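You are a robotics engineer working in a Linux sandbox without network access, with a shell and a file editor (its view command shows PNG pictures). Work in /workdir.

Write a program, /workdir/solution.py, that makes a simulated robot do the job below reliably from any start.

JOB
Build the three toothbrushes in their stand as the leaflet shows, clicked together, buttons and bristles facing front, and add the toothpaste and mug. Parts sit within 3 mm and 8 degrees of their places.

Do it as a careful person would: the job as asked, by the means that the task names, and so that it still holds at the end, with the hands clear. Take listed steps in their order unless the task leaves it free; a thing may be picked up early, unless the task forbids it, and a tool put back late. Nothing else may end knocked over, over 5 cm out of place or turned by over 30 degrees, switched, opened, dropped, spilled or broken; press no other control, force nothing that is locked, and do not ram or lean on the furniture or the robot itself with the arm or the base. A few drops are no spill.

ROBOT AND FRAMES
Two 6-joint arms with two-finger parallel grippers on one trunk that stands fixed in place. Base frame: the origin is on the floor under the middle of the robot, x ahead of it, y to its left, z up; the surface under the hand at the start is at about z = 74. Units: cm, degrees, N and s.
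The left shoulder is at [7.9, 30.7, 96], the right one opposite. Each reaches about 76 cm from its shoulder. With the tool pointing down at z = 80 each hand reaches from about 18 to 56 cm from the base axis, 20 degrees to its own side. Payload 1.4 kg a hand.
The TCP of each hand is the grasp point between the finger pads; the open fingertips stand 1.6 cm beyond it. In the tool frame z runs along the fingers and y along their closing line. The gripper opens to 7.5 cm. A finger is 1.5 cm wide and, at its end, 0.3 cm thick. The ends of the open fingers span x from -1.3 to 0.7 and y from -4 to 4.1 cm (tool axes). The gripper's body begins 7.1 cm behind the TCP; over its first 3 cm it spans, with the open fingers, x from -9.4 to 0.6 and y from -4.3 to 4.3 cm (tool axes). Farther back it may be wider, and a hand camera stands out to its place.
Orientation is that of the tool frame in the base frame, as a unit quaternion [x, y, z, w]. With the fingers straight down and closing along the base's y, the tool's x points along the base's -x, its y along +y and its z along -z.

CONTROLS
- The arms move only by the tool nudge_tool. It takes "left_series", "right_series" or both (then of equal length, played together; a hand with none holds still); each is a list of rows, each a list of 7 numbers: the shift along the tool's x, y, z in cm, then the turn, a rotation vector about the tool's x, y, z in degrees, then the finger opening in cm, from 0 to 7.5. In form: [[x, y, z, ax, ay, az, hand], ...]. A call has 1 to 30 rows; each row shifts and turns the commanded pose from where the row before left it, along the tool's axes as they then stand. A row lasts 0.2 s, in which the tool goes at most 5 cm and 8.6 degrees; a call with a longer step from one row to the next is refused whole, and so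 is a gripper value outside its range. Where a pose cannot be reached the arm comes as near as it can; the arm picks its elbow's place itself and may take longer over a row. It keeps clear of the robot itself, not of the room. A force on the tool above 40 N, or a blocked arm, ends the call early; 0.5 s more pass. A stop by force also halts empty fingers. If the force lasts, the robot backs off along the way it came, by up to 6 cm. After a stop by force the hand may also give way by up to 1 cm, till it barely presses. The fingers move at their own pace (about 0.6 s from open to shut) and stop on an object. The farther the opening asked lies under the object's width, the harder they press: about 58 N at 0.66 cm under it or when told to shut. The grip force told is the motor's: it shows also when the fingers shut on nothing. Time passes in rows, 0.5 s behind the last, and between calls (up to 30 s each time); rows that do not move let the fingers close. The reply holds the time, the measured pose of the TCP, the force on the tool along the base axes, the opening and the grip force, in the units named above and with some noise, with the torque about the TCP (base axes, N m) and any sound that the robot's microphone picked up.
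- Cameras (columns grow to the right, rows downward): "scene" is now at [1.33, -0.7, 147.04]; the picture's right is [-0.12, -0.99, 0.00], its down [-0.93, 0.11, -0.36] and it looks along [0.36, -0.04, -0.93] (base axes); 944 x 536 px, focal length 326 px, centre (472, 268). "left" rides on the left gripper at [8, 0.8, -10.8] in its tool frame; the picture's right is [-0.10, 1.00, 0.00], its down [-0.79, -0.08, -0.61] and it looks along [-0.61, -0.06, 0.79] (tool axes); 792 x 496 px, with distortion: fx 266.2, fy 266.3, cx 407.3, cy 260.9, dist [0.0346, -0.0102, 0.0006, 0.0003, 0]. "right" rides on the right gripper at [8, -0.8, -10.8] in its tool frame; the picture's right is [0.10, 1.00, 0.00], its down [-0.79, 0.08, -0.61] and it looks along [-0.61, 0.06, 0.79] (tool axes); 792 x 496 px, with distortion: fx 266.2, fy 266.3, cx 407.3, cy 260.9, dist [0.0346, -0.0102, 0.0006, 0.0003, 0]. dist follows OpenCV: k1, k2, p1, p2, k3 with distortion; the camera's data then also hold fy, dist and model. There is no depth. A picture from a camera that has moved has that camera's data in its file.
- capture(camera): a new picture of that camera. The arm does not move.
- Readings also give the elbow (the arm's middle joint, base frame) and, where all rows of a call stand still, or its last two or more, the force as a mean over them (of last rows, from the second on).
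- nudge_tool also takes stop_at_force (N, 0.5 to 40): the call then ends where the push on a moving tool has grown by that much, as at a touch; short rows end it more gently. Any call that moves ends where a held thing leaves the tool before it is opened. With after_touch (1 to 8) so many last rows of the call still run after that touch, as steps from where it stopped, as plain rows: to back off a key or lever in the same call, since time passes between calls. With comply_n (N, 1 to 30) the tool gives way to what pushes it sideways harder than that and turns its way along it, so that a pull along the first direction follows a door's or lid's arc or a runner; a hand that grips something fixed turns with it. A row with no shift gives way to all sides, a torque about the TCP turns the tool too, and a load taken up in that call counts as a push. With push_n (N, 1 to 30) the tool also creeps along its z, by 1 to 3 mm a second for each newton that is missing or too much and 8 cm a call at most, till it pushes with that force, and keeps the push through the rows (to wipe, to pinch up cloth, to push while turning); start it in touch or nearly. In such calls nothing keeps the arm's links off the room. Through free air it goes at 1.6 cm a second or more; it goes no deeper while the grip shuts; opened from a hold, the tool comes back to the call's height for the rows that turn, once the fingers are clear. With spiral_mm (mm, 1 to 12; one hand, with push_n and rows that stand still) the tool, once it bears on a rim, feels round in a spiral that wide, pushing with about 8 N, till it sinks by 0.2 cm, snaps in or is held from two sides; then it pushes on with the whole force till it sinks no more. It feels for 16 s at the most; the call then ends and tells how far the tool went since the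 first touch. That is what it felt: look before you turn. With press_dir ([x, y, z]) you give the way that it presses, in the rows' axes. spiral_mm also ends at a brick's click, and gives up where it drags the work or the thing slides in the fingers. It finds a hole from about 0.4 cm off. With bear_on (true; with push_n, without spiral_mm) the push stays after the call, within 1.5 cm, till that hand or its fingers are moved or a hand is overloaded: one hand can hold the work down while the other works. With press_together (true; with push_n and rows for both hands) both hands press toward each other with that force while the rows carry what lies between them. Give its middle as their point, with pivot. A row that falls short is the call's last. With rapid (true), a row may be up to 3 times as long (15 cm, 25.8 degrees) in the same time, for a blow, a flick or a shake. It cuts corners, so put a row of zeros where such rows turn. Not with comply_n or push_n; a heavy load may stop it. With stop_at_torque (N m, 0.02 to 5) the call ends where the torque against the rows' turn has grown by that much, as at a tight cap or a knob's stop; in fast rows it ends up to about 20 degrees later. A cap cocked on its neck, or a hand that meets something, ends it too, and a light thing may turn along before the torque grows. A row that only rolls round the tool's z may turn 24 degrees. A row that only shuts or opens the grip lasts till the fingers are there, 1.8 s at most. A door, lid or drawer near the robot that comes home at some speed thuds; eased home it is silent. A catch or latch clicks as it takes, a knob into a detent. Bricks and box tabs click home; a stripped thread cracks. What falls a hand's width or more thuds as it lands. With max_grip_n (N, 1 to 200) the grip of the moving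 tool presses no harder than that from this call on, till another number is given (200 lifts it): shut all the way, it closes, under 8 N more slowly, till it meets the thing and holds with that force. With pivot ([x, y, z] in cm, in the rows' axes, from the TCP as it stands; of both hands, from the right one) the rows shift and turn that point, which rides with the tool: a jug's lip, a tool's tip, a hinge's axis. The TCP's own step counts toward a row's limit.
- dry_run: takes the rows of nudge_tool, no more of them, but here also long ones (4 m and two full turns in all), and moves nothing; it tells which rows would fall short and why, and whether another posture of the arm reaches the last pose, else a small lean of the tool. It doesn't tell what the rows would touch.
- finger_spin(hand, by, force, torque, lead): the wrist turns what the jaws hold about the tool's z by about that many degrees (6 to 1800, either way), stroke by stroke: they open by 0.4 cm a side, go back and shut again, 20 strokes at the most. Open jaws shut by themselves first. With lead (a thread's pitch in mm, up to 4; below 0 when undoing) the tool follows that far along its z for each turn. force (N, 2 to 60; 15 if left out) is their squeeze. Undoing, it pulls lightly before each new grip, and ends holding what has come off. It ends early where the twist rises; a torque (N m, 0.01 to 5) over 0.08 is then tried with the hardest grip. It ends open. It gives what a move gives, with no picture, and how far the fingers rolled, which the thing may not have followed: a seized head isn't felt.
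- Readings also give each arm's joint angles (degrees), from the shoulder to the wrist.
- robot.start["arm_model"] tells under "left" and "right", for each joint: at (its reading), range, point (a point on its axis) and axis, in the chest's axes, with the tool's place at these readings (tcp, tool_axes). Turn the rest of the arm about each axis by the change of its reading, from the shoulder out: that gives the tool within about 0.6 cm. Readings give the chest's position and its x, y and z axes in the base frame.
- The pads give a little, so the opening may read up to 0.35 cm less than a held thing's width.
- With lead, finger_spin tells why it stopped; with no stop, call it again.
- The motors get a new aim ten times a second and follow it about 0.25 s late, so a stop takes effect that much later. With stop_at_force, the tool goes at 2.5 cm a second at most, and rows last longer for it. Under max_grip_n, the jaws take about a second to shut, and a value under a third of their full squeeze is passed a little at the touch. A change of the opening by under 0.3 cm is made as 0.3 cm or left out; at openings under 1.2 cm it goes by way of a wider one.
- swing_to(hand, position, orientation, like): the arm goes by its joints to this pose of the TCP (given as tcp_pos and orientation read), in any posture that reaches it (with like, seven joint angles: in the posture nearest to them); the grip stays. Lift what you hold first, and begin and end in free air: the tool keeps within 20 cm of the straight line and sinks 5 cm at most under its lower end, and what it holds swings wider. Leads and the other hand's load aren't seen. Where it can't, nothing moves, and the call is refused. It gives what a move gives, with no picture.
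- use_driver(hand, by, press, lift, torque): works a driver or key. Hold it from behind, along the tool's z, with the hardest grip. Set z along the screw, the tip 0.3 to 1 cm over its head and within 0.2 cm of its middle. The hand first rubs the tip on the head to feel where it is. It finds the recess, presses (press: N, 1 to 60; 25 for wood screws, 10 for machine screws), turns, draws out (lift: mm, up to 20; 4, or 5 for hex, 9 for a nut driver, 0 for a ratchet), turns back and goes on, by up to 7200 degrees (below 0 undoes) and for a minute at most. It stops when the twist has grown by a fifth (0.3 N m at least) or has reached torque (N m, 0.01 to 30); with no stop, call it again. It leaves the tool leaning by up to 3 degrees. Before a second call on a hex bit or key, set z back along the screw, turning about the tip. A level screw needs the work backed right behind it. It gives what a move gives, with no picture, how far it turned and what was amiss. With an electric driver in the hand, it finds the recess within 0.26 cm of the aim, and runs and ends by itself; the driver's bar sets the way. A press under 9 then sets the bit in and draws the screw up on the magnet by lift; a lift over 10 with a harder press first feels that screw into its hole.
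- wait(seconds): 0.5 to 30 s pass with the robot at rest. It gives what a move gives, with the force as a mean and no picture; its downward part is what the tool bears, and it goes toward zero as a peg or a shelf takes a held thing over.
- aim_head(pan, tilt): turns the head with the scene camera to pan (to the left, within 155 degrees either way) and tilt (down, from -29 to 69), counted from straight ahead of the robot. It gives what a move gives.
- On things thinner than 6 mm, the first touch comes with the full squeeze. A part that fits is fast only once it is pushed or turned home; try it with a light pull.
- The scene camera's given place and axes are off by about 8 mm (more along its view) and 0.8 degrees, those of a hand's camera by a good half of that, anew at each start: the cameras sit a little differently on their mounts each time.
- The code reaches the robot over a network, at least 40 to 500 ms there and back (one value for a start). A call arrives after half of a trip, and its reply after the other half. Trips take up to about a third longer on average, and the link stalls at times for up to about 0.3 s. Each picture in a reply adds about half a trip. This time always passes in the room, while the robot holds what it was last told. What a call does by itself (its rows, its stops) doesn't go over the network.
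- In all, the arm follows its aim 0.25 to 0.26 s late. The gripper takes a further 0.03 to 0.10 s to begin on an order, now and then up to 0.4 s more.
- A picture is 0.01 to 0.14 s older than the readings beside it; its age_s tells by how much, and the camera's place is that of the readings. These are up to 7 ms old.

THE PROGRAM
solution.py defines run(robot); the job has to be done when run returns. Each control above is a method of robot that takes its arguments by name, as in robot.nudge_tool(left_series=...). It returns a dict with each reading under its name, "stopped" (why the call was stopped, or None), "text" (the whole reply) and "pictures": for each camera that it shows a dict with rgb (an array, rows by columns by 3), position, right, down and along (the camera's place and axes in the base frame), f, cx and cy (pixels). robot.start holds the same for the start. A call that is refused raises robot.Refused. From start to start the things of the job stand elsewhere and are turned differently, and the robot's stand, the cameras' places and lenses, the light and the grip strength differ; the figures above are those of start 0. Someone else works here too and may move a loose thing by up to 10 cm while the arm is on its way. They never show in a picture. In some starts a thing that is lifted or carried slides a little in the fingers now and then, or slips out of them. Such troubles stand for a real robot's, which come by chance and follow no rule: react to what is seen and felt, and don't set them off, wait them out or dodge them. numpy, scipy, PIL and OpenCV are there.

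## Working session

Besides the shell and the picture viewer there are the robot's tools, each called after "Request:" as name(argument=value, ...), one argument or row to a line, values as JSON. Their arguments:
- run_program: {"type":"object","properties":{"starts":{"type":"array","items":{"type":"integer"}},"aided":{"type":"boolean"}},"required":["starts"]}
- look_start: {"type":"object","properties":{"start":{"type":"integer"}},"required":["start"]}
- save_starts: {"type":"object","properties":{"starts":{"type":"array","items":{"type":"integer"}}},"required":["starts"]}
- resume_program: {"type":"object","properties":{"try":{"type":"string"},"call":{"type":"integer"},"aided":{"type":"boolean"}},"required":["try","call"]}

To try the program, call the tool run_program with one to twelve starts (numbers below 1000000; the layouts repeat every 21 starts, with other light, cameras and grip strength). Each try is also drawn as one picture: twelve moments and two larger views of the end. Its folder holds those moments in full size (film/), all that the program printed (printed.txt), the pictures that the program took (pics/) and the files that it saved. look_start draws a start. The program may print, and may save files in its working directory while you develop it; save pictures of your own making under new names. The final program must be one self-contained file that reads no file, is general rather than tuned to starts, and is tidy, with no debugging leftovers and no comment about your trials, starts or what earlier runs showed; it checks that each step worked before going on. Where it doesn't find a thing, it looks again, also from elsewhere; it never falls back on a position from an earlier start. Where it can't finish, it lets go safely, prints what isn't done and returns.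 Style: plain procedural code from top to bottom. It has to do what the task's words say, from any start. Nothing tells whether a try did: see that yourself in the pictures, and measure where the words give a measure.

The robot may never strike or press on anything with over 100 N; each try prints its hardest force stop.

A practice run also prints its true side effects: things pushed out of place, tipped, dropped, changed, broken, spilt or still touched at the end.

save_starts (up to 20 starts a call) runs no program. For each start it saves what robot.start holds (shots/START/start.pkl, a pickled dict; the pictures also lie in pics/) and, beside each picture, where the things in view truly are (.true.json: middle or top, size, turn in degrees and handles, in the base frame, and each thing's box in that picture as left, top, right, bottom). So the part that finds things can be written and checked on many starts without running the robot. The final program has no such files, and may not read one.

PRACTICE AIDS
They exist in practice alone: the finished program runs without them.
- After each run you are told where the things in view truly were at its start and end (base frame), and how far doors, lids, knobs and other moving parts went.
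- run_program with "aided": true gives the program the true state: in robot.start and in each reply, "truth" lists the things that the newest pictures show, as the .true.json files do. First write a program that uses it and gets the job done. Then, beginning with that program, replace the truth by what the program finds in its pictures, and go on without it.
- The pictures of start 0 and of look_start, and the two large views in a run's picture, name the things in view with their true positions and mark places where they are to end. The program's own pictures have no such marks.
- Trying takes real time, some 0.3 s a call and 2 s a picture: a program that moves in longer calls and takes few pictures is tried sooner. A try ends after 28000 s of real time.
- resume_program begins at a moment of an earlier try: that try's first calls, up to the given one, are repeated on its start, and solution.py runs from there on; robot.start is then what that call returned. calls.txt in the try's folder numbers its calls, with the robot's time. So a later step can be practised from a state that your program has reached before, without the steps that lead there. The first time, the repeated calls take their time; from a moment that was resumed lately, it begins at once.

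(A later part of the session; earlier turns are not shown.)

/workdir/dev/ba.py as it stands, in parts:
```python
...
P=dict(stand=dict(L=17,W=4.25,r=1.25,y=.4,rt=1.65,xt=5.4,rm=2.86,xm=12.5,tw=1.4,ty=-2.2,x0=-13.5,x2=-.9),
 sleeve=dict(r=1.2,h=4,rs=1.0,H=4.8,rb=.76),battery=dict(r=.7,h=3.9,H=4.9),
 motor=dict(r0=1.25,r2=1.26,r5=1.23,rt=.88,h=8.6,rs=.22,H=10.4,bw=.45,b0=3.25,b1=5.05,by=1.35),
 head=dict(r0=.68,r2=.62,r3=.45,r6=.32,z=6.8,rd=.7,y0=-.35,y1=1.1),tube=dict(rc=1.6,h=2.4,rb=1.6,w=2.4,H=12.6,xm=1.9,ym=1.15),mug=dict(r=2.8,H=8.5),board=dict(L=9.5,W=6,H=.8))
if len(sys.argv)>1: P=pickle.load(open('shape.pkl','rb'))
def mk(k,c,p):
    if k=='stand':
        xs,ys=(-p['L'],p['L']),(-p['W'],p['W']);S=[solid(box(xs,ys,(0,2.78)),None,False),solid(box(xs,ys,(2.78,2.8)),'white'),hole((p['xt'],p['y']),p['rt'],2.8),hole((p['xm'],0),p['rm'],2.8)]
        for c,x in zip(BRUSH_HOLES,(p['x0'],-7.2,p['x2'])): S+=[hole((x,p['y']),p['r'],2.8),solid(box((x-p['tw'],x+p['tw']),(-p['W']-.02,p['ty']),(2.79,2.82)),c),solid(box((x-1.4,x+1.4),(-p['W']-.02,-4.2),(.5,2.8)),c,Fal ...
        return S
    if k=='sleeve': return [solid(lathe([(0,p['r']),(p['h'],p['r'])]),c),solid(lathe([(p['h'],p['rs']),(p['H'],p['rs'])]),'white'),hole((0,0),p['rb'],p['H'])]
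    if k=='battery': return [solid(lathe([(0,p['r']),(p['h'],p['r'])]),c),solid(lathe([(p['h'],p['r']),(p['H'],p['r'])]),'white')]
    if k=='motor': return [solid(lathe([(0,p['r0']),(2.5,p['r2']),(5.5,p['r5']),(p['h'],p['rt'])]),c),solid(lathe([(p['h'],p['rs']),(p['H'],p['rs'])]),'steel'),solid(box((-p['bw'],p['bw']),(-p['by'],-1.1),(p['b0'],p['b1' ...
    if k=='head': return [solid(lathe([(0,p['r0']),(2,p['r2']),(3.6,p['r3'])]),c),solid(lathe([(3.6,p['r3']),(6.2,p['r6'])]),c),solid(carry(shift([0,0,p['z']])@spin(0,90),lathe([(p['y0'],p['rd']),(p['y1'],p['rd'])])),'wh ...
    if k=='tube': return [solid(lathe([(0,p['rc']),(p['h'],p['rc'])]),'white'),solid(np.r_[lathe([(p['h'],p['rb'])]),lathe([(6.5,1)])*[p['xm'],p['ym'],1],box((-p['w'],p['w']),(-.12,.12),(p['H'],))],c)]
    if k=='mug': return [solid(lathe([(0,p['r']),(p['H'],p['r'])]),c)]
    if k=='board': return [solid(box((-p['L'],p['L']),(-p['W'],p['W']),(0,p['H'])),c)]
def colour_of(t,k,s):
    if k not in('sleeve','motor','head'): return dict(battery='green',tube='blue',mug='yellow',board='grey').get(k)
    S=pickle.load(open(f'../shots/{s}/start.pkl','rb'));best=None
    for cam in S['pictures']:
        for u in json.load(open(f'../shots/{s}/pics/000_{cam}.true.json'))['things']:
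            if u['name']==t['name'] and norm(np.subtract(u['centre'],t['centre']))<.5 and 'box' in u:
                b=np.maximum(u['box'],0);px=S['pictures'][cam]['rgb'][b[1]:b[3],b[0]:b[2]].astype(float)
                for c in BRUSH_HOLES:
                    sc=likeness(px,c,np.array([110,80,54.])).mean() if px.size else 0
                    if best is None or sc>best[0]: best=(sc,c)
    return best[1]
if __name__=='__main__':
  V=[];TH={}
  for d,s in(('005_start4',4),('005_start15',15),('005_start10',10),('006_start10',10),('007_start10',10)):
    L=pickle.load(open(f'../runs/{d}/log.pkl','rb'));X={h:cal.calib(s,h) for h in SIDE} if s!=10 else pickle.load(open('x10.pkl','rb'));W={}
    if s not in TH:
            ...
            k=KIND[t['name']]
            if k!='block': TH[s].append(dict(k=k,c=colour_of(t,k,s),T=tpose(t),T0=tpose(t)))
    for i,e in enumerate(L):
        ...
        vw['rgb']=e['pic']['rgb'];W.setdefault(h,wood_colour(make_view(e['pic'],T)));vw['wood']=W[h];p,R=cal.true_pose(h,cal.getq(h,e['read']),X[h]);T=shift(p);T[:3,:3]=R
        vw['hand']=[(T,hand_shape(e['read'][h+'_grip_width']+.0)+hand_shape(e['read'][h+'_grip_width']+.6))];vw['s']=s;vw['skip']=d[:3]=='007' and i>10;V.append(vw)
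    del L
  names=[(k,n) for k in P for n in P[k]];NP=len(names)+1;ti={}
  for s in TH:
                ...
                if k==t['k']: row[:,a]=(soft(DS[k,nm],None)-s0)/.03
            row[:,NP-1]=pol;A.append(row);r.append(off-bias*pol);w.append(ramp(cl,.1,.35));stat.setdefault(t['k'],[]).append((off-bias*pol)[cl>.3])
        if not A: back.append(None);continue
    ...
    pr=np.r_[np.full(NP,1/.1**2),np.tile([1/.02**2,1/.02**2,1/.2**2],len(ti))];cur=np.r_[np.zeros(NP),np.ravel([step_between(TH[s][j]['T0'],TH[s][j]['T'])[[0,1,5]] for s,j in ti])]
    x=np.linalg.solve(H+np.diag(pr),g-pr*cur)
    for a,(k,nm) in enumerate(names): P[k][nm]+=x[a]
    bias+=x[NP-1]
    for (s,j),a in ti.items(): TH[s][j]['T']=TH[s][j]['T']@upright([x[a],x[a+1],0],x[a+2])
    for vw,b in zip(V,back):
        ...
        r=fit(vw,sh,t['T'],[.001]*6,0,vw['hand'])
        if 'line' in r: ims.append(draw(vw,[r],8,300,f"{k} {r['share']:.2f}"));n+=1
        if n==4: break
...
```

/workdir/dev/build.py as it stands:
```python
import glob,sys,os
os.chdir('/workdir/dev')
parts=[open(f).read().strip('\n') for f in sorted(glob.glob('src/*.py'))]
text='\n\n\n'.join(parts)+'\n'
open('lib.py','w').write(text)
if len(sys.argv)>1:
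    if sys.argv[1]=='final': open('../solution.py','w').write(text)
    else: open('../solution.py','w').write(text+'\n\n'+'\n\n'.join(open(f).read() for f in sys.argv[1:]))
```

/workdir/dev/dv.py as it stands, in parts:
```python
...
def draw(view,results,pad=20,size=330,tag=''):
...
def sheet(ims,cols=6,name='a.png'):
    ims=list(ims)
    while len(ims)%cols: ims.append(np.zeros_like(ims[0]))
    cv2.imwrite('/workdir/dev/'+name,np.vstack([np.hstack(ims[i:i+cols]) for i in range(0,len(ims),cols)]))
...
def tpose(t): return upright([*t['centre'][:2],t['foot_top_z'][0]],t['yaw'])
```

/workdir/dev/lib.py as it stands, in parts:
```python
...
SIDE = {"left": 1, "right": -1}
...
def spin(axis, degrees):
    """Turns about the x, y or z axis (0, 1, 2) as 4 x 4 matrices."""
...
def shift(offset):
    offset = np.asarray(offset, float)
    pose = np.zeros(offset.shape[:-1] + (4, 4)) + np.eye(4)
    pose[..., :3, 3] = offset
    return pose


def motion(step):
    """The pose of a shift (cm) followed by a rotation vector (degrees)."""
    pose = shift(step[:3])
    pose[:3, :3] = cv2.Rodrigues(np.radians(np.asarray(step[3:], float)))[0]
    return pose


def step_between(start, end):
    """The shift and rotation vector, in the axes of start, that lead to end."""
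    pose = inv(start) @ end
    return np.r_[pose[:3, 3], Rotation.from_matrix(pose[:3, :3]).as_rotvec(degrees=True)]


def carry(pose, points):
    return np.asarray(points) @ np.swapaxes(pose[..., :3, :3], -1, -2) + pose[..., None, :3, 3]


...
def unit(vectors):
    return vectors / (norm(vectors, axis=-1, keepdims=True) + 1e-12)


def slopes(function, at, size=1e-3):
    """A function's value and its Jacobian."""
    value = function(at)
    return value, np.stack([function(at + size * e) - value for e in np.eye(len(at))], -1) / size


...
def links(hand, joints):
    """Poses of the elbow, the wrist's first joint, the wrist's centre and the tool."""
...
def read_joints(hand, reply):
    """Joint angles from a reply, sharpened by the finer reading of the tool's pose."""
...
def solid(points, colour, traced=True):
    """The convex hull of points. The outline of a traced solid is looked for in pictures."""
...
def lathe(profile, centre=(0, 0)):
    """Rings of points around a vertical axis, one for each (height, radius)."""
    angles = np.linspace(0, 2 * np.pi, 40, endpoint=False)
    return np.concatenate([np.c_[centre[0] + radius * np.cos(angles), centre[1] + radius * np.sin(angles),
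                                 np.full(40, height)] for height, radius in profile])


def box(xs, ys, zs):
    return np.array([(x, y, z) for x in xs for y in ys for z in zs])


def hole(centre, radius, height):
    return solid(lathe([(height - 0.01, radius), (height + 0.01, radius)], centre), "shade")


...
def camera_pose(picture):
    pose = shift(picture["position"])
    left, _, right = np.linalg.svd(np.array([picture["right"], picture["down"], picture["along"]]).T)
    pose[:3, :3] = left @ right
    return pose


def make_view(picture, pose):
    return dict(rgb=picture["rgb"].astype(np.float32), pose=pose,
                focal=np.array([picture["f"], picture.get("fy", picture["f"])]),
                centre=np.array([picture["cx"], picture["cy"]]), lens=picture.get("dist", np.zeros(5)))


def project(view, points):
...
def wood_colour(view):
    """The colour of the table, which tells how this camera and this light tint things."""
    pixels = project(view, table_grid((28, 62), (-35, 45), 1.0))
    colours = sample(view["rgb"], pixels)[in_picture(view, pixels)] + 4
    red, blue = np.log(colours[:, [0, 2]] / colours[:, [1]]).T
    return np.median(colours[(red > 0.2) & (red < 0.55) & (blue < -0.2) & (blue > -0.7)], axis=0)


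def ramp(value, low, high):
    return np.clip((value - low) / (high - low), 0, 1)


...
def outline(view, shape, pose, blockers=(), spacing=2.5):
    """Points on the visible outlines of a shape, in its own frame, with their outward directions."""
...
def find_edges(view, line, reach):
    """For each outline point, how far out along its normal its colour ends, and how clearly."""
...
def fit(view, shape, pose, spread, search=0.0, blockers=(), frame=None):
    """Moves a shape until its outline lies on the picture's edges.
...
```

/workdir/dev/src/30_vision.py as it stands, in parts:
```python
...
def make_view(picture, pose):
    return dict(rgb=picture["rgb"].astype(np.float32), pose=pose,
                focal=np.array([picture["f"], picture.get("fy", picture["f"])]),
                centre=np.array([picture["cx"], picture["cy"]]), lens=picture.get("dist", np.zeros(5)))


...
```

View /workdir/dev/a.png

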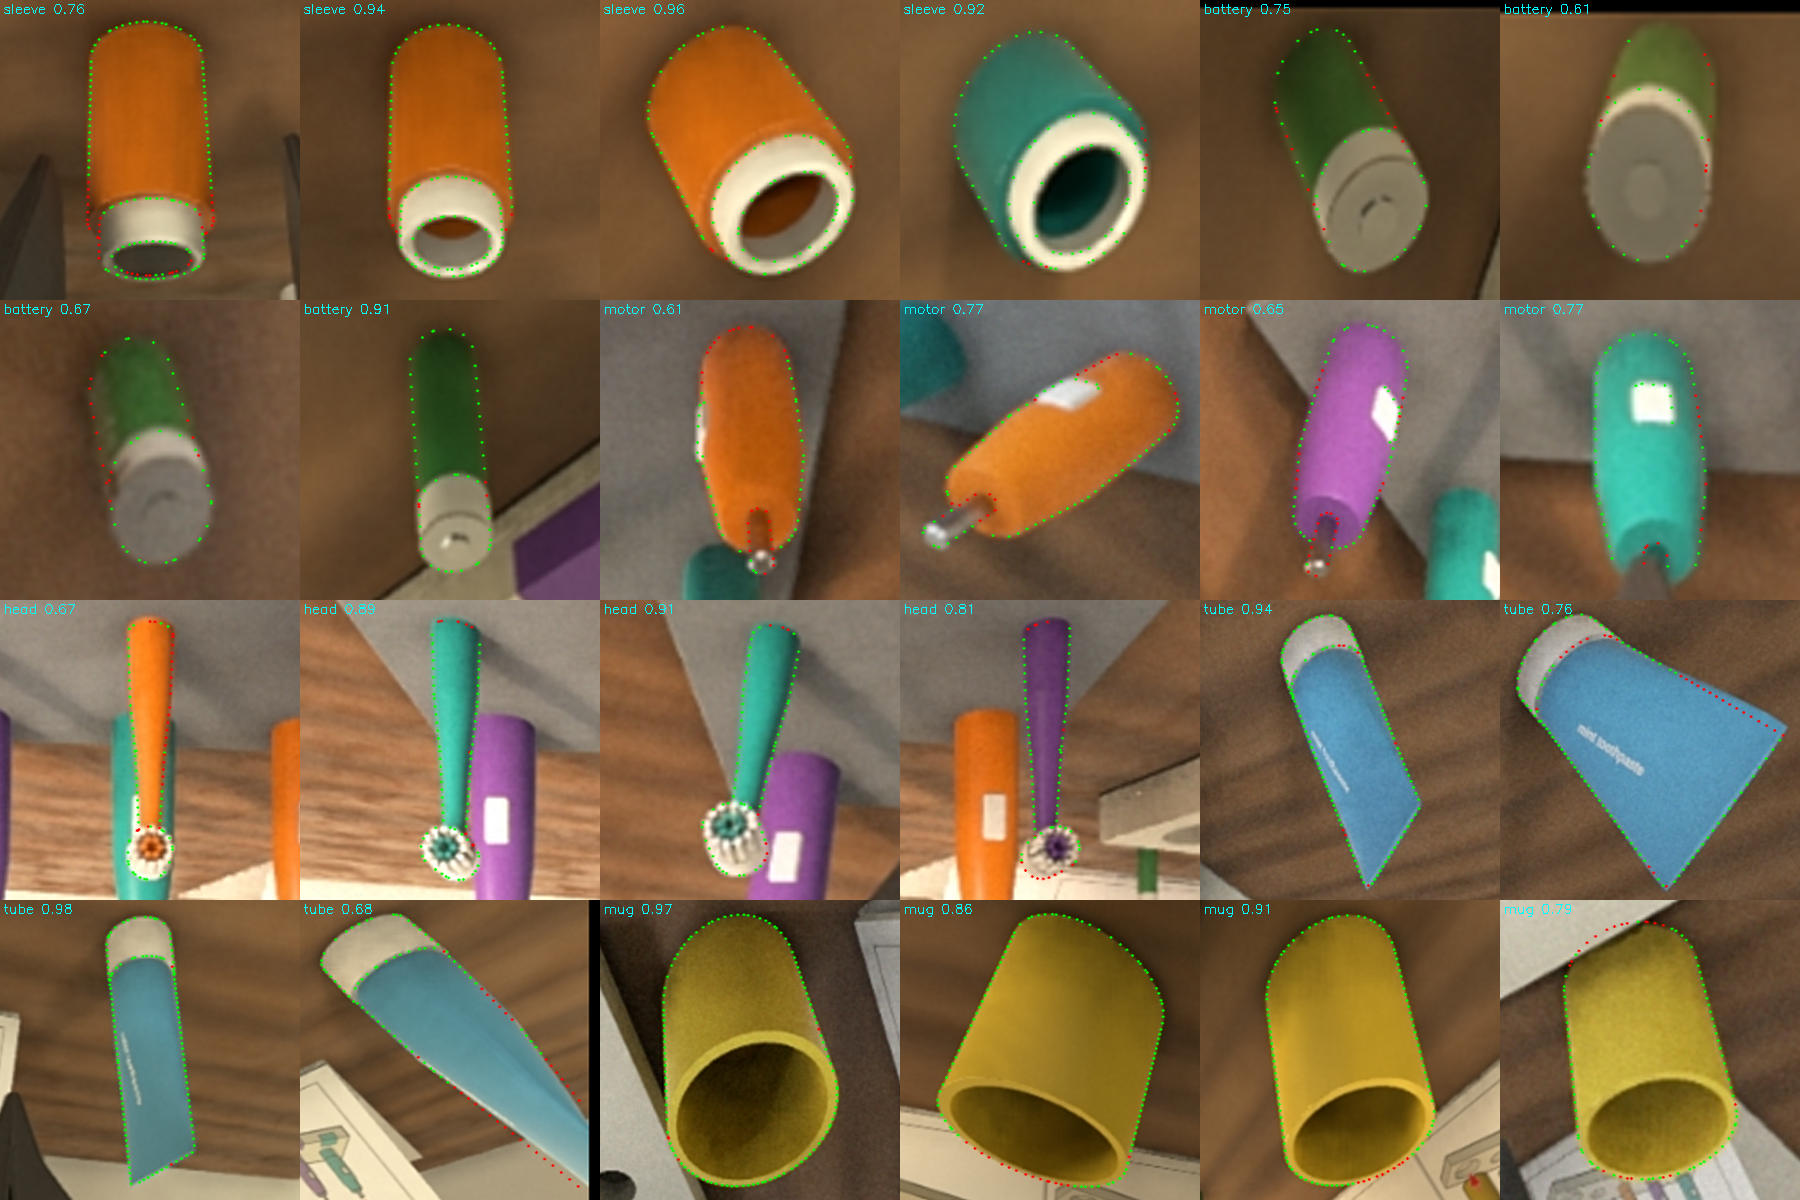

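```bash
cd /workdir/dev; python3 - <<'E'
s=open('ba.py').read()
s=s.replace("NP=len(names)+1;ti={}","NP=len(names)+1+1+18;ti={};Z0=0;CAM={}")
s=s.replace("vw['s']=s;","vw['s']=s;vw['ci']=len(names)+1+3*CAMS.setdefault((s,h),len(CAMS));").replace("V=[];TH={}","V=[];TH={};CAMS={}")
s=s.replace("row[:,NP-1]=pol;","""row[:,len(names)]=J[:,2]*(t['k']!='stand');row[:,vw['ci']]=((ln['pixels']-vw['centre'])*n).sum(1)/100;row[:,vw['ci']+1:vw['ci']+3]=n
            row[:,NP-1]=pol;""")
s=s.replace("    bias+=x[NP-1]\n","""    bias+=x[NP-1];Z0+=x[len(names)]
    for vw in V: vw['focal']=vw['focal']*(1+x[vw['ci']]/100);vw['centre']=vw['centre']+x[vw['ci']+1:vw['ci']+3];CAM[vw['ci']]=np.r_[vw['focal'][0],vw['centre']]
    for s in TH:
        for t in TH[s]:
            if t['k']!='stand': t['T']=shift([0,0,x[len(names)]])@t['T']
    print(Z0,list(CAM.values()))
""")
s=s.replace("x=np.linalg.solve(H+np.diag(pr),g-pr*cur)","pr[len(names)+1:NP-1]=1;x=np.linalg.solve(H+np.diag(pr),g-pr*cur)")
open('ba.py','w').write(s)
E
time python3 ba.py 1 | tail -13 | cut -c1-400
```

```text
Traceback (most recent call last):
  File "/workdir/dev/ba.py", line 46, in <module>
    vw['hand']=[(T,hand_shape(e['read'][h+'_grip_width']+.0)+hand_shape(e['read'][h+'_grip_width']+.6))];vw['s']=s;vw['ci']=len(names)+1+3*CAMS.setdefault((s,h),len(CAMS));vw['skip']=d[:3]=='007' and i>10;V.append(vw)
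                                                                                                                                ^^^^^
NameError: name 'names' is not defined

real	0m2.142s
user	0m1.875s
sys	0m0.148s
```

```bash
cd /workdir/dev; sed -i 's/V=\[\];TH={};CAMS={}/V=[];TH={};CAMS={};names=[(k,n) for k in P for n in P[k]]/' ba.py; time python3 ba.py 1 | tail -13 | cut -c1-400
```

```text
0.12754770031878992 [array([266.701, 406.941, 260.627]), array([265.899, 406.629, 260.346]), array([266.06 , 406.871, 260.197]), array([265.88 , 406.674, 260.079]), array([265.951, 406.794, 260.482]), array([266.755, 406.951, 260.841])]
7 bias -0.031 {'stand': (19887, 0.09), 'mug': (913, 0.13), 'sleeve': (2032, 0.15), 'battery': (2987, 0.19), 'head': (1135, 0.33), 'motor': (1150, 0.24), 'tube': (509, 0.22), 'board': (1091, 0.23)}
stand {'L': 16.99, 'W': 4.25, 'r': 1.259, 'y': 0.405, 'rt': 1.658, 'xt': 5.402, 'rm': 2.861, 'xm': 12.505, 'tw': 1.398, 'ty': -2.186, 'x0': -13.503, 'x2': -0.9}
sleeve {'r': 1.193, 'h': 3.863, 'rs': 0.971, 'H': 4.609, 'rb': 0.743}
battery {'r': 0.695, 'h': 3.743, 'H': 4.744}
motor {'r0': 1.253, 'r2': 1.245, 'r5': 1.209, 'rt': 0.867, 'h': 8.319, 'rs': 0.231, 'H': 10.248, 'bw': 0.382, 'b0': 3.218, 'b1': 4.866, 'by': 1.329}
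head {'r0': 0.687, 'r2': 0.606, 'r3': 0.439, 'r6': 0.294, 'z': 6.708, 'rd': 0.636, 'y0': -0.331, 'y1': 1.068}
tube {'rc': 1.602, 'h': 2.312, 'rb': 1.552, 'w': 2.236, 'H': 12.399, 'xm': 1.743, 'ym': 1.265}
mug {'r': 2.806, 'H': 8.323}
board {'L': 9.359, 'W': 5.918, 'H': 0.703}
4 [('st', -0.05, -0.02), ('sl', 0.02, 0.0), ('ba', 0.0, 0.0), ('sl', -0.01, 0.02), ('ba', -0.04, 0.03), ('sl', 0.0, 0.0), ('ba', 0.02, -0.01), ('tu', 0.0, 0.0), ('mu', -0.02, -0.04), ('mo', 0.0, 0.0), ('he', 0.0, 0.0), ('mo', 0.0, 0.0), ('he', -0.05, 0.06), ('mo', -0.0, -0.02), ('he', 0.0, 0.0)]
15 [('st', 0.03, -0.03), ('sl', 0.0, -0.0), ('ba', -0.06, 0.04), ('sl', -0.02, -0.01), ('ba', -0.01, 0.01), ('sl', 0.0, 0.0), ('ba', -0.03, 0.03), ('tu', -0.03, 0.04), ('mu', 0.02, -0.05), ('mo', -0.04, -0.04), ('he', 0.0, 0.0), ('mo', 0.0, 0.0), ('he', -0.05, 0.13), ('mo', -0.01, -0.05), ('he', -0.04, 0.08)]
10 [('st', -0.04, -0.05), ('sl', -0.03, -0.05), ('ba', -0.01, 0.02), ('sl', 0.03, 0.01), ('ba', 0.08, 0.07), ('sl', -0.0, -0.01), ('ba', 0.04, 0.05), ('tu', 0.01, -0.01), ('mu', 0.06, -0.02), ('mo', 0.05, -0.02), ('he', 0.04, 0.09), ('mo', -0.01, -0.09), ('he', -0.01, 0.09), ('mo', -0.03, -0.04), ('he', -0.0, 0.12), ('bo', 0.1, -0.07)]
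real	0m48.348s
user	1m5.350s
sys	0m0.357s
```

```bash
cd /workdir/dev; sed -i 's|centre=np.array(\[picture\["cx"\], picture\["cy"\]\]),|centre=np.array([picture["cx"], picture["cy"]]) - 0.5,|' src/30_vision.py; python3 build.py; python3 - <<'E'
s=open('ba.py').read()
a=s.index(" sleeve=dict(");b=s.index("if len(sys.argv)>1")
s=s[:a]+""" sleeve=dict(r=1.195,h=4,rs=.975,H=4.75,rb=.745,b=.12,c=.1,d=.05),battery=dict(r=.695,h=3.9,H=4.9,b=.1,d=.05),
 motor=dict(r0=1.25,r2=1.25,r5=1.21,rt=.87,h=8.5,rs=.23,H=10.4,bw=.39,b0=3.3,b1=5.,by=1.33,b=.1,d=.08),
 head=dict(r0=.685,r2=.61,r3=.44,r6=.3,z=6.8,rd=.64,y0=-.33,y1=1.07,b=.05),tube=dict(rc=1.6,h=2.4,rb=1.55,w=2.3,H=12.55,xm=1.85,ym=1.26,b=.1),mug=dict(r=2.8,H=8.5,b=.12,d=.08),board=dict(L=9.4,W=5.95,H=.8))
"""+s[b:]
a=s.index("    if k=='sleeve': return");b=s.index("    if k=='board'")
s=s[:a]+"""    def bev(pr,b,d):
        (z0,r0),(z1,r1)=pr[0],pr[-1];b=max(b,.002);d=max(d,.002)
        return [(z0,r0-b),(z0+b,r0)]+pr[1:-1]+[(z1-d,r1),(z1,r1-d)]
    if k=='sleeve': return [solid(lathe(bev([(0,p['r']),(p['h'],p['r'])],p['b'],p['c'])),c),solid(lathe(bev([(p['h'],p['rs']),(p['H'],p['rs'])],0,p['d'])),'white'),hole((0,0),p['rb'],p['H'])]
    if k=='battery': return [solid(lathe(bev([(0,p['r']),(p['h'],p['r'])],p['b'],0)),c),solid(lathe(bev([(p['h'],p['r']),(p['H'],p['r'])],0,p['d'])),'white')]
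    if k=='motor': return [solid(lathe(bev([(0,p['r0']),(2.5,p['r2']),(5.5,p['r5']),(p['h'],p['rt'])],p['b'],0)),c),solid(lathe(bev([(p['h'],p['rs']),(p['H'],p['rs'])],0,p['d'])),'steel'),solid(box((-p['bw'],p['bw']),(-p['by'],-1.1),(p['b0'],p['b1'])),'white')]
    if k=='head': return [solid(lathe(bev([(0,p['r0']),(2,p['r2']),(3.6,p['r3'])],p['b'],0)),c),solid(lathe([(3.6,p['r3']),(6.2,p['r6'])]),c),solid(carry(shift([0,0,p['z']])@spin(0,90),lathe([(p['y0'],p['rd']),(p['y1'],p['rd'])])),'white')]
    if k=='tube': return [solid(lathe(bev([(0,p['rc']),(p['h'],p['rc'])],p['b'],0)),'white'),solid(np.r_[lathe([(p['h'],p['rb'])]),lathe([(6.5,1)])*[p['xm'],p['ym'],1],box((-p['w'],p['w']),(-.12,.12),(p['H'],))],c)]
    if k=='mug': return [solid(lathe(bev([(0,p['r']),(p['H'],p['r'])],p['b'],p['d'])),c)]
"""+s[b:]
s=s.replace("pr[len(names)+1:NP-1]=1;","pr[len(names):NP]=1e9;")
s=s.replace("T=tpose(t),T0=tpose(t)","T=tpose(t)@shift([0,{'head':.15,'motor':-.0}.get(k,0),0]),T0=tpose(t)@shift([0,{'head':.15,'motor':-.0}.get(k,0),0])")
open('ba.py','w').write(s)
E
time python3 ba.py | tail -12 | cut -c1-400
```

```text
7 bias -0.0 {'stand': (19813, 0.08), 'mug': (911, 0.12), 'sleeve': (2045, 0.15), 'battery': (2987, 0.18), 'head': (1101, 0.31), 'motor': (1142, 0.26), 'tube': (507, 0.23), 'board': (1094, 0.23)}
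stand {'L': 16.981, 'W': 4.246, 'r': 1.261, 'y': 0.404, 'rt': 1.66, 'xt': 5.399, 'rm': 2.862, 'xm': 12.499, 'tw': 1.4, 'ty': -2.184, 'x0': -13.5, 'x2': -0.901}
sleeve {'r': 1.191, 'h': 4.011, 'rs': 0.969, 'H': 4.754, 'rb': 0.742, 'b': 0.172, 'c': 0.008, 'd': -0.03}
battery {'r': 0.692, 'h': 3.846, 'H': 4.855, 'b': 0.056, 'd': -0.074}
motor {'r0': 1.231, 'r2': 1.256, 'r5': 1.211, 'rt': 0.873, 'h': 8.37, 'rs': 0.232, 'H': 10.366, 'bw': 0.389, 'b0': 3.265, 'b1': 4.928, 'by': 1.314, 'b': -0.148, 'd': 0.078}
head {'r0': 0.686, 'r2': 0.608, 'r3': 0.442, 'r6': 0.293, 'z': 6.734, 'rd': 0.634, 'y0': -0.318, 'y1': 1.085, 'b': -0.067}
tube {'rc': 1.599, 'h': 2.462, 'rb': 1.548, 'w': 2.234, 'H': 12.541, 'xm': 1.67, 'ym': 1.297, 'b': 0.175}
mug {'r': 2.801, 'H': 8.486, 'b': 0.264, 'd': -0.083}
board {'L': 9.35, 'W': 5.918, 'H': 0.745}
4 [('st', -0.04, -0.02), ('sl', 0.03, -0.0), ('ba', 0.0, 0.0), ('sl', -0.03, 0.02), ('ba', -0.03, 0.02), ('sl', 0.0, 0.0), ('ba', 0.01, -0.03), ('tu', 0.0, 0.0), ('mu', -0.02, -0.04), ('mo', 0.0, 0.0), ('he', 0.0, 0.0), ('mo', 0.0, 0.0), ('he', -0.01, 0.03), ('mo', -0.01, 0.0), ('he', 0.0, 0.0)]
15 [('st', 0.01, -0.02), ('sl', 0.0, -0.0), ('ba', -0.04, 0.03), ('sl', -0.01, -0.0), ('ba', -0.0, 0.03), ('sl', 0.0, 0.0), ('ba', -0.03, 0.01), ('tu', -0.02, 0.04), ('mu', 0.02, -0.02), ('mo', -0.05, -0.0), ('he', 0.0, -0.0), ('mo', 0.0, 0.0), ('he', -0.0, 0.05), ('mo', -0.01, -0.0), ('he', -0.02, 0.01)]
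10 [('st', -0.05, -0.05), ('sl', -0.04, -0.04), ('ba', 0.0, 0.01), ('sl', 0.05, -0.01), ('ba', 0.08, 0.05), ('sl', -0.01, -0.02), ('ba', 0.04, 0.03), ('tu', 0.0, -0.0), ('mu', 0.03, 0.01), ('mo', 0.05, 0.02), ('he', 0.06, 0.03), ('mo', -0.0, -0.05), ('he', -0.01, 0.01), ('mo', -0.04, 0.01), ('he', -0.0, 0.04), ('bo', 0.11, -0.02)]
real	0m52.080s
user	1m10.379s
sys	0m0.334s
```

```bash
cd /workdir/dev; cat > baf.py <<'E'
from dv import *
P=dict(xa=0.1,xb=-.5,t0=.2,y0=0,xf=.2,t1=.6,xk=-2.2,y1=0.0,t2=.4,yf=0.)
def mk(p,g):
    tip=[(p['xa'],p['y0'],1.6),(p['xb'],p['y0'],1.6),(p['xa'],p['t0'],1.6),(p['xb'],p['t0'],1.6),(p['xf'],p['yf'],-.6),(p['xf'],p['t1'],-.6),(p['xk'],p['y1'],-.6),(p['xk'],p['t2'],-.6)]
    root=[(p['xf'],0,-.6),(p['xf'],p['t1'],-.6),(p['xk'],p['y1'],-.6),(0.7,2.4,-4),(0.7,2.7,-7.1),(0.7,0.2,-7.1),(-9.4,0.2,-7.1),(-9.4,1.5,-7.1)]
    return [solid((np.array(a)+[0,g/2,0])*[1,s,1],'black',a is tip) for s in(1,-1) for a in(tip,root)]
V=[];C={}
def add(s,h,pic,rd,wood=None):
    T=links(h,read_joints(h,rd))[3];vw=make_view(pic,camera_pose(pic))
    vw['wood']=wood_colour(vw) if wood is None else wood
    if not np.isfinite(vw['wood']).all(): return
    C.setdefault((s,h),dict(M=inv(T)@vw['pose'],d=np.zeros(6)));vw['rgb']=pic['rgb'];vw['key']=(s,h);vw['g']=rd[h+'_grip_width'];V.append(vw);return vw['wood']
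import warnings;warnings.simplefilter('ignore')
for s in range(21):
    S=pickle.load(open(f'../shots/{s}/start.pkl','rb'))
    for h in SIDE: add(s,h,S['pictures'][h],S)
for d,sel in(('007_start10',(0,1,11,12,22,23,33,34)),('006_start10',(1,3,5,8))):
    for i,e in enumerate(pickle.load(open(f'../runs/{d}/log.pkl','rb'))):
        if i in sel and e['read'][e['cam']+'_grip_width']>1: add(10,e['cam'],e['pic'],e['read'],np.array([126,90,58.]))
keys=list(C);NP=len(P);N=NP+6*len(keys);P0=dict(P)
for vw0 in V:
    c=C[vw0['key']];vw=dict(vw0,rgb=vw0['rgb'].astype(np.float32),pose=c['M'])
    if not c['d'].any(): r=fit(vw,mk(P,vw['g']),np.eye(4),[.4,.4,.4,.01,.01,.01],1.3);c['d']=step_between(c['M'],inv(r['pose'])@c['M'])
for it,reach in enumerate((5,4,3,3,2,2,2,2)):
    H=np.zeros((N,N));g=np.zeros(N);st=[]
    for vw0 in V:
        c=C[vw0['key']];vw=dict(vw0,rgb=vw0['rgb'].astype(np.float32),pose=c['M']@motion(c['d']));S0=mk(P,vw['g']);ln=outline(vw,S0,np.eye(4),spacing=1.2);off,cl=find_edges(vw,ln,reach);n=ln['normals'];eye=vw['pose'][:3,3]
        row=np.zeros((len(n),N));a=NP+6*keys.index(vw['key']);row[:,a:a+6]=slopes(lambda d:(project(dict(vw,pose=c['M']@motion(d)),ln['points'])*n).sum(1),c['d'])[1]
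        def soft(S):
            out=np.zeros(len(n))
            for pc in set(ln['pieces']):
                m=np.flatnonzero(ln['pieces']==pc);E=S[pc]['edges'];f=S[pc]['sides']@[*eye,1]>0;E=E[f[:,0]!=f[:,1]];nn=unit(np.cross(E[:,0]-eye,E[:,1]-eye));nn*=np.sign(nn@(eye-S[pc]['middle']))[:,None]
                out[m]=-((ln['points'][m]-eye)@nn.T).max(1)*266/norm(ln['points'][m]-eye,axis=1)
            return out
        s0=soft(S0)
        for j,k in enumerate(P): row[:,j]=(soft(mk({**P,k:P[k]+.02},vw['g']))-s0)/.02
        w=ramp(cl,.1,.35)/(1+(off/(reach/3))**2)/.6**2;H+=row.T@(row*w[:,None]);g+=row.T@(w*off);st.append(np.median(abs(off)))
    pr=np.r_[np.full(NP,1/.3**2),np.tile([1/.35**2]*3+[1/.3**2]*3,len(keys))];cur=np.r_[[P[k]-P0[k] for k in P],np.ravel([C[k]['d'] for k in keys])]
    x=np.linalg.solve(H+np.diag(pr)+np.diag(np.r_[[100]*NP,[0]*(N-NP)]),g-pr*cur)
    for j,k in enumerate(P): P[k]+=x[j]
    for j,k in enumerate(keys): C[k]['d']=C[k]['d']+x[NP+6*j:NP+6*j+6]
    print(np.median(st).round(2),np.max(st).round(2),{k:round(float(v),2) for k,v in P.items()})
D=np.array([C[k]['d'] for k in keys]);print(len(D),D.mean(0),D.std(0),C[10,'left']['d'],C[10,'right']['d'])
for h in SIDE: M=[C[k]['M'] for k in keys if k[1]==h];m=M[0]@motion(np.mean([step_between(M[0],a) for a in M],0));print(h,step_between(np.eye(4),m).round(3).tolist())
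ims=[]
for vw0 in V[:8]+V[-10:]:
    c=C[vw0['key']];vw=dict(vw0,rgb=vw0['rgb'].astype(np.float32),pose=c['M']@motion(c['d']));r=fit(vw,mk(P,vw['g']),np.eye(4),[.001]*6);ims.append(draw(vw,[r],12,320,f"{r['share']:.2f}"))
sheet(ims)
E
python3 baf.py
```

```text
0.4 4.55 {'xa': 0.11, 'xb': -0.42, 't0': 0.3, 'y0': 0.03, 'xf': 0.29, 't1': 0.54, 'xk': -2.3, 'y1': -0.0, 't2': 0.4, 'yf': 0.0}
0.39 2.77 {'xa': 0.08, 'xb': -0.49, 't0': 0.34, 'y0': 0.02, 'xf': 0.35, 't1': 0.52, 'xk': -2.47, 'y1': 0.01, 't2': 0.39, 'yf': 0.0}
0.37 1.69 {'xa': 0.11, 'xb': -0.57, 't0': 0.36, 'y0': 0.02, 'xf': 0.4, 't1': 0.52, 'xk': -2.49, 'y1': 0.0, 't2': 0.39, 'yf': 0.0}
0.33 2.02 {'xa': 0.16, 'xb': -0.68, 't0': 0.36, 'y0': 0.02, 'xf': 0.45, 't1': 0.52, 'xk': -2.49, 'y1': -0.0, 't2': 0.39, 'yf': 0.0}
0.27 1.42 {'xa': 0.21, 'xb': -0.75, 't0': 0.34, 'y0': 0.02, 'xf': 0.49, 't1': 0.51, 'xk': -2.5, 'y1': -0.0, 't2': 0.38, 'yf': 0.0}
0.23 1.35 {'xa': 0.26, 'xb': -0.8, 't0': 0.33, 'y0': 0.02, 'xf': 0.52, 't1': 0.51, 'xk': -2.51, 'y1': -0.0, 't2': 0.37, 'yf': 0.0}
0.2 1.14 {'xa': 0.31, 'xb': -0.8, 't0': 0.32, 'y0': 0.02, 'xf': 0.52, 't1': 0.54, 'xk': -2.51, 'y1': -0.0, 't2': 0.36, 'yf': 0.0}
0.18 0.99 {'xa': 0.35, 'xb': -0.79, 't0': 0.31, 'y0': 0.01, 'xf': 0.53, 't1': 0.56, 'xk': -2.5, 'y1': 0.0, 't2': 0.36, 'yf': 0.0}
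42 [-0.05 -0.2   0.21  0.04  0.07  0.01] [0.29 0.47 0.47 0.24 0.25 0.35] [ 0.1  -0.19  0.77  0.16  1.04  0.13] [ 0.24  0.26  0.19  0.35 -0.08 -0.25]
left [7.976, 0.796, -10.882, -28.444, -31.354, 91.769]
right [7.976, -0.758, -10.785, -30.597, -27.718, 81.098]
```

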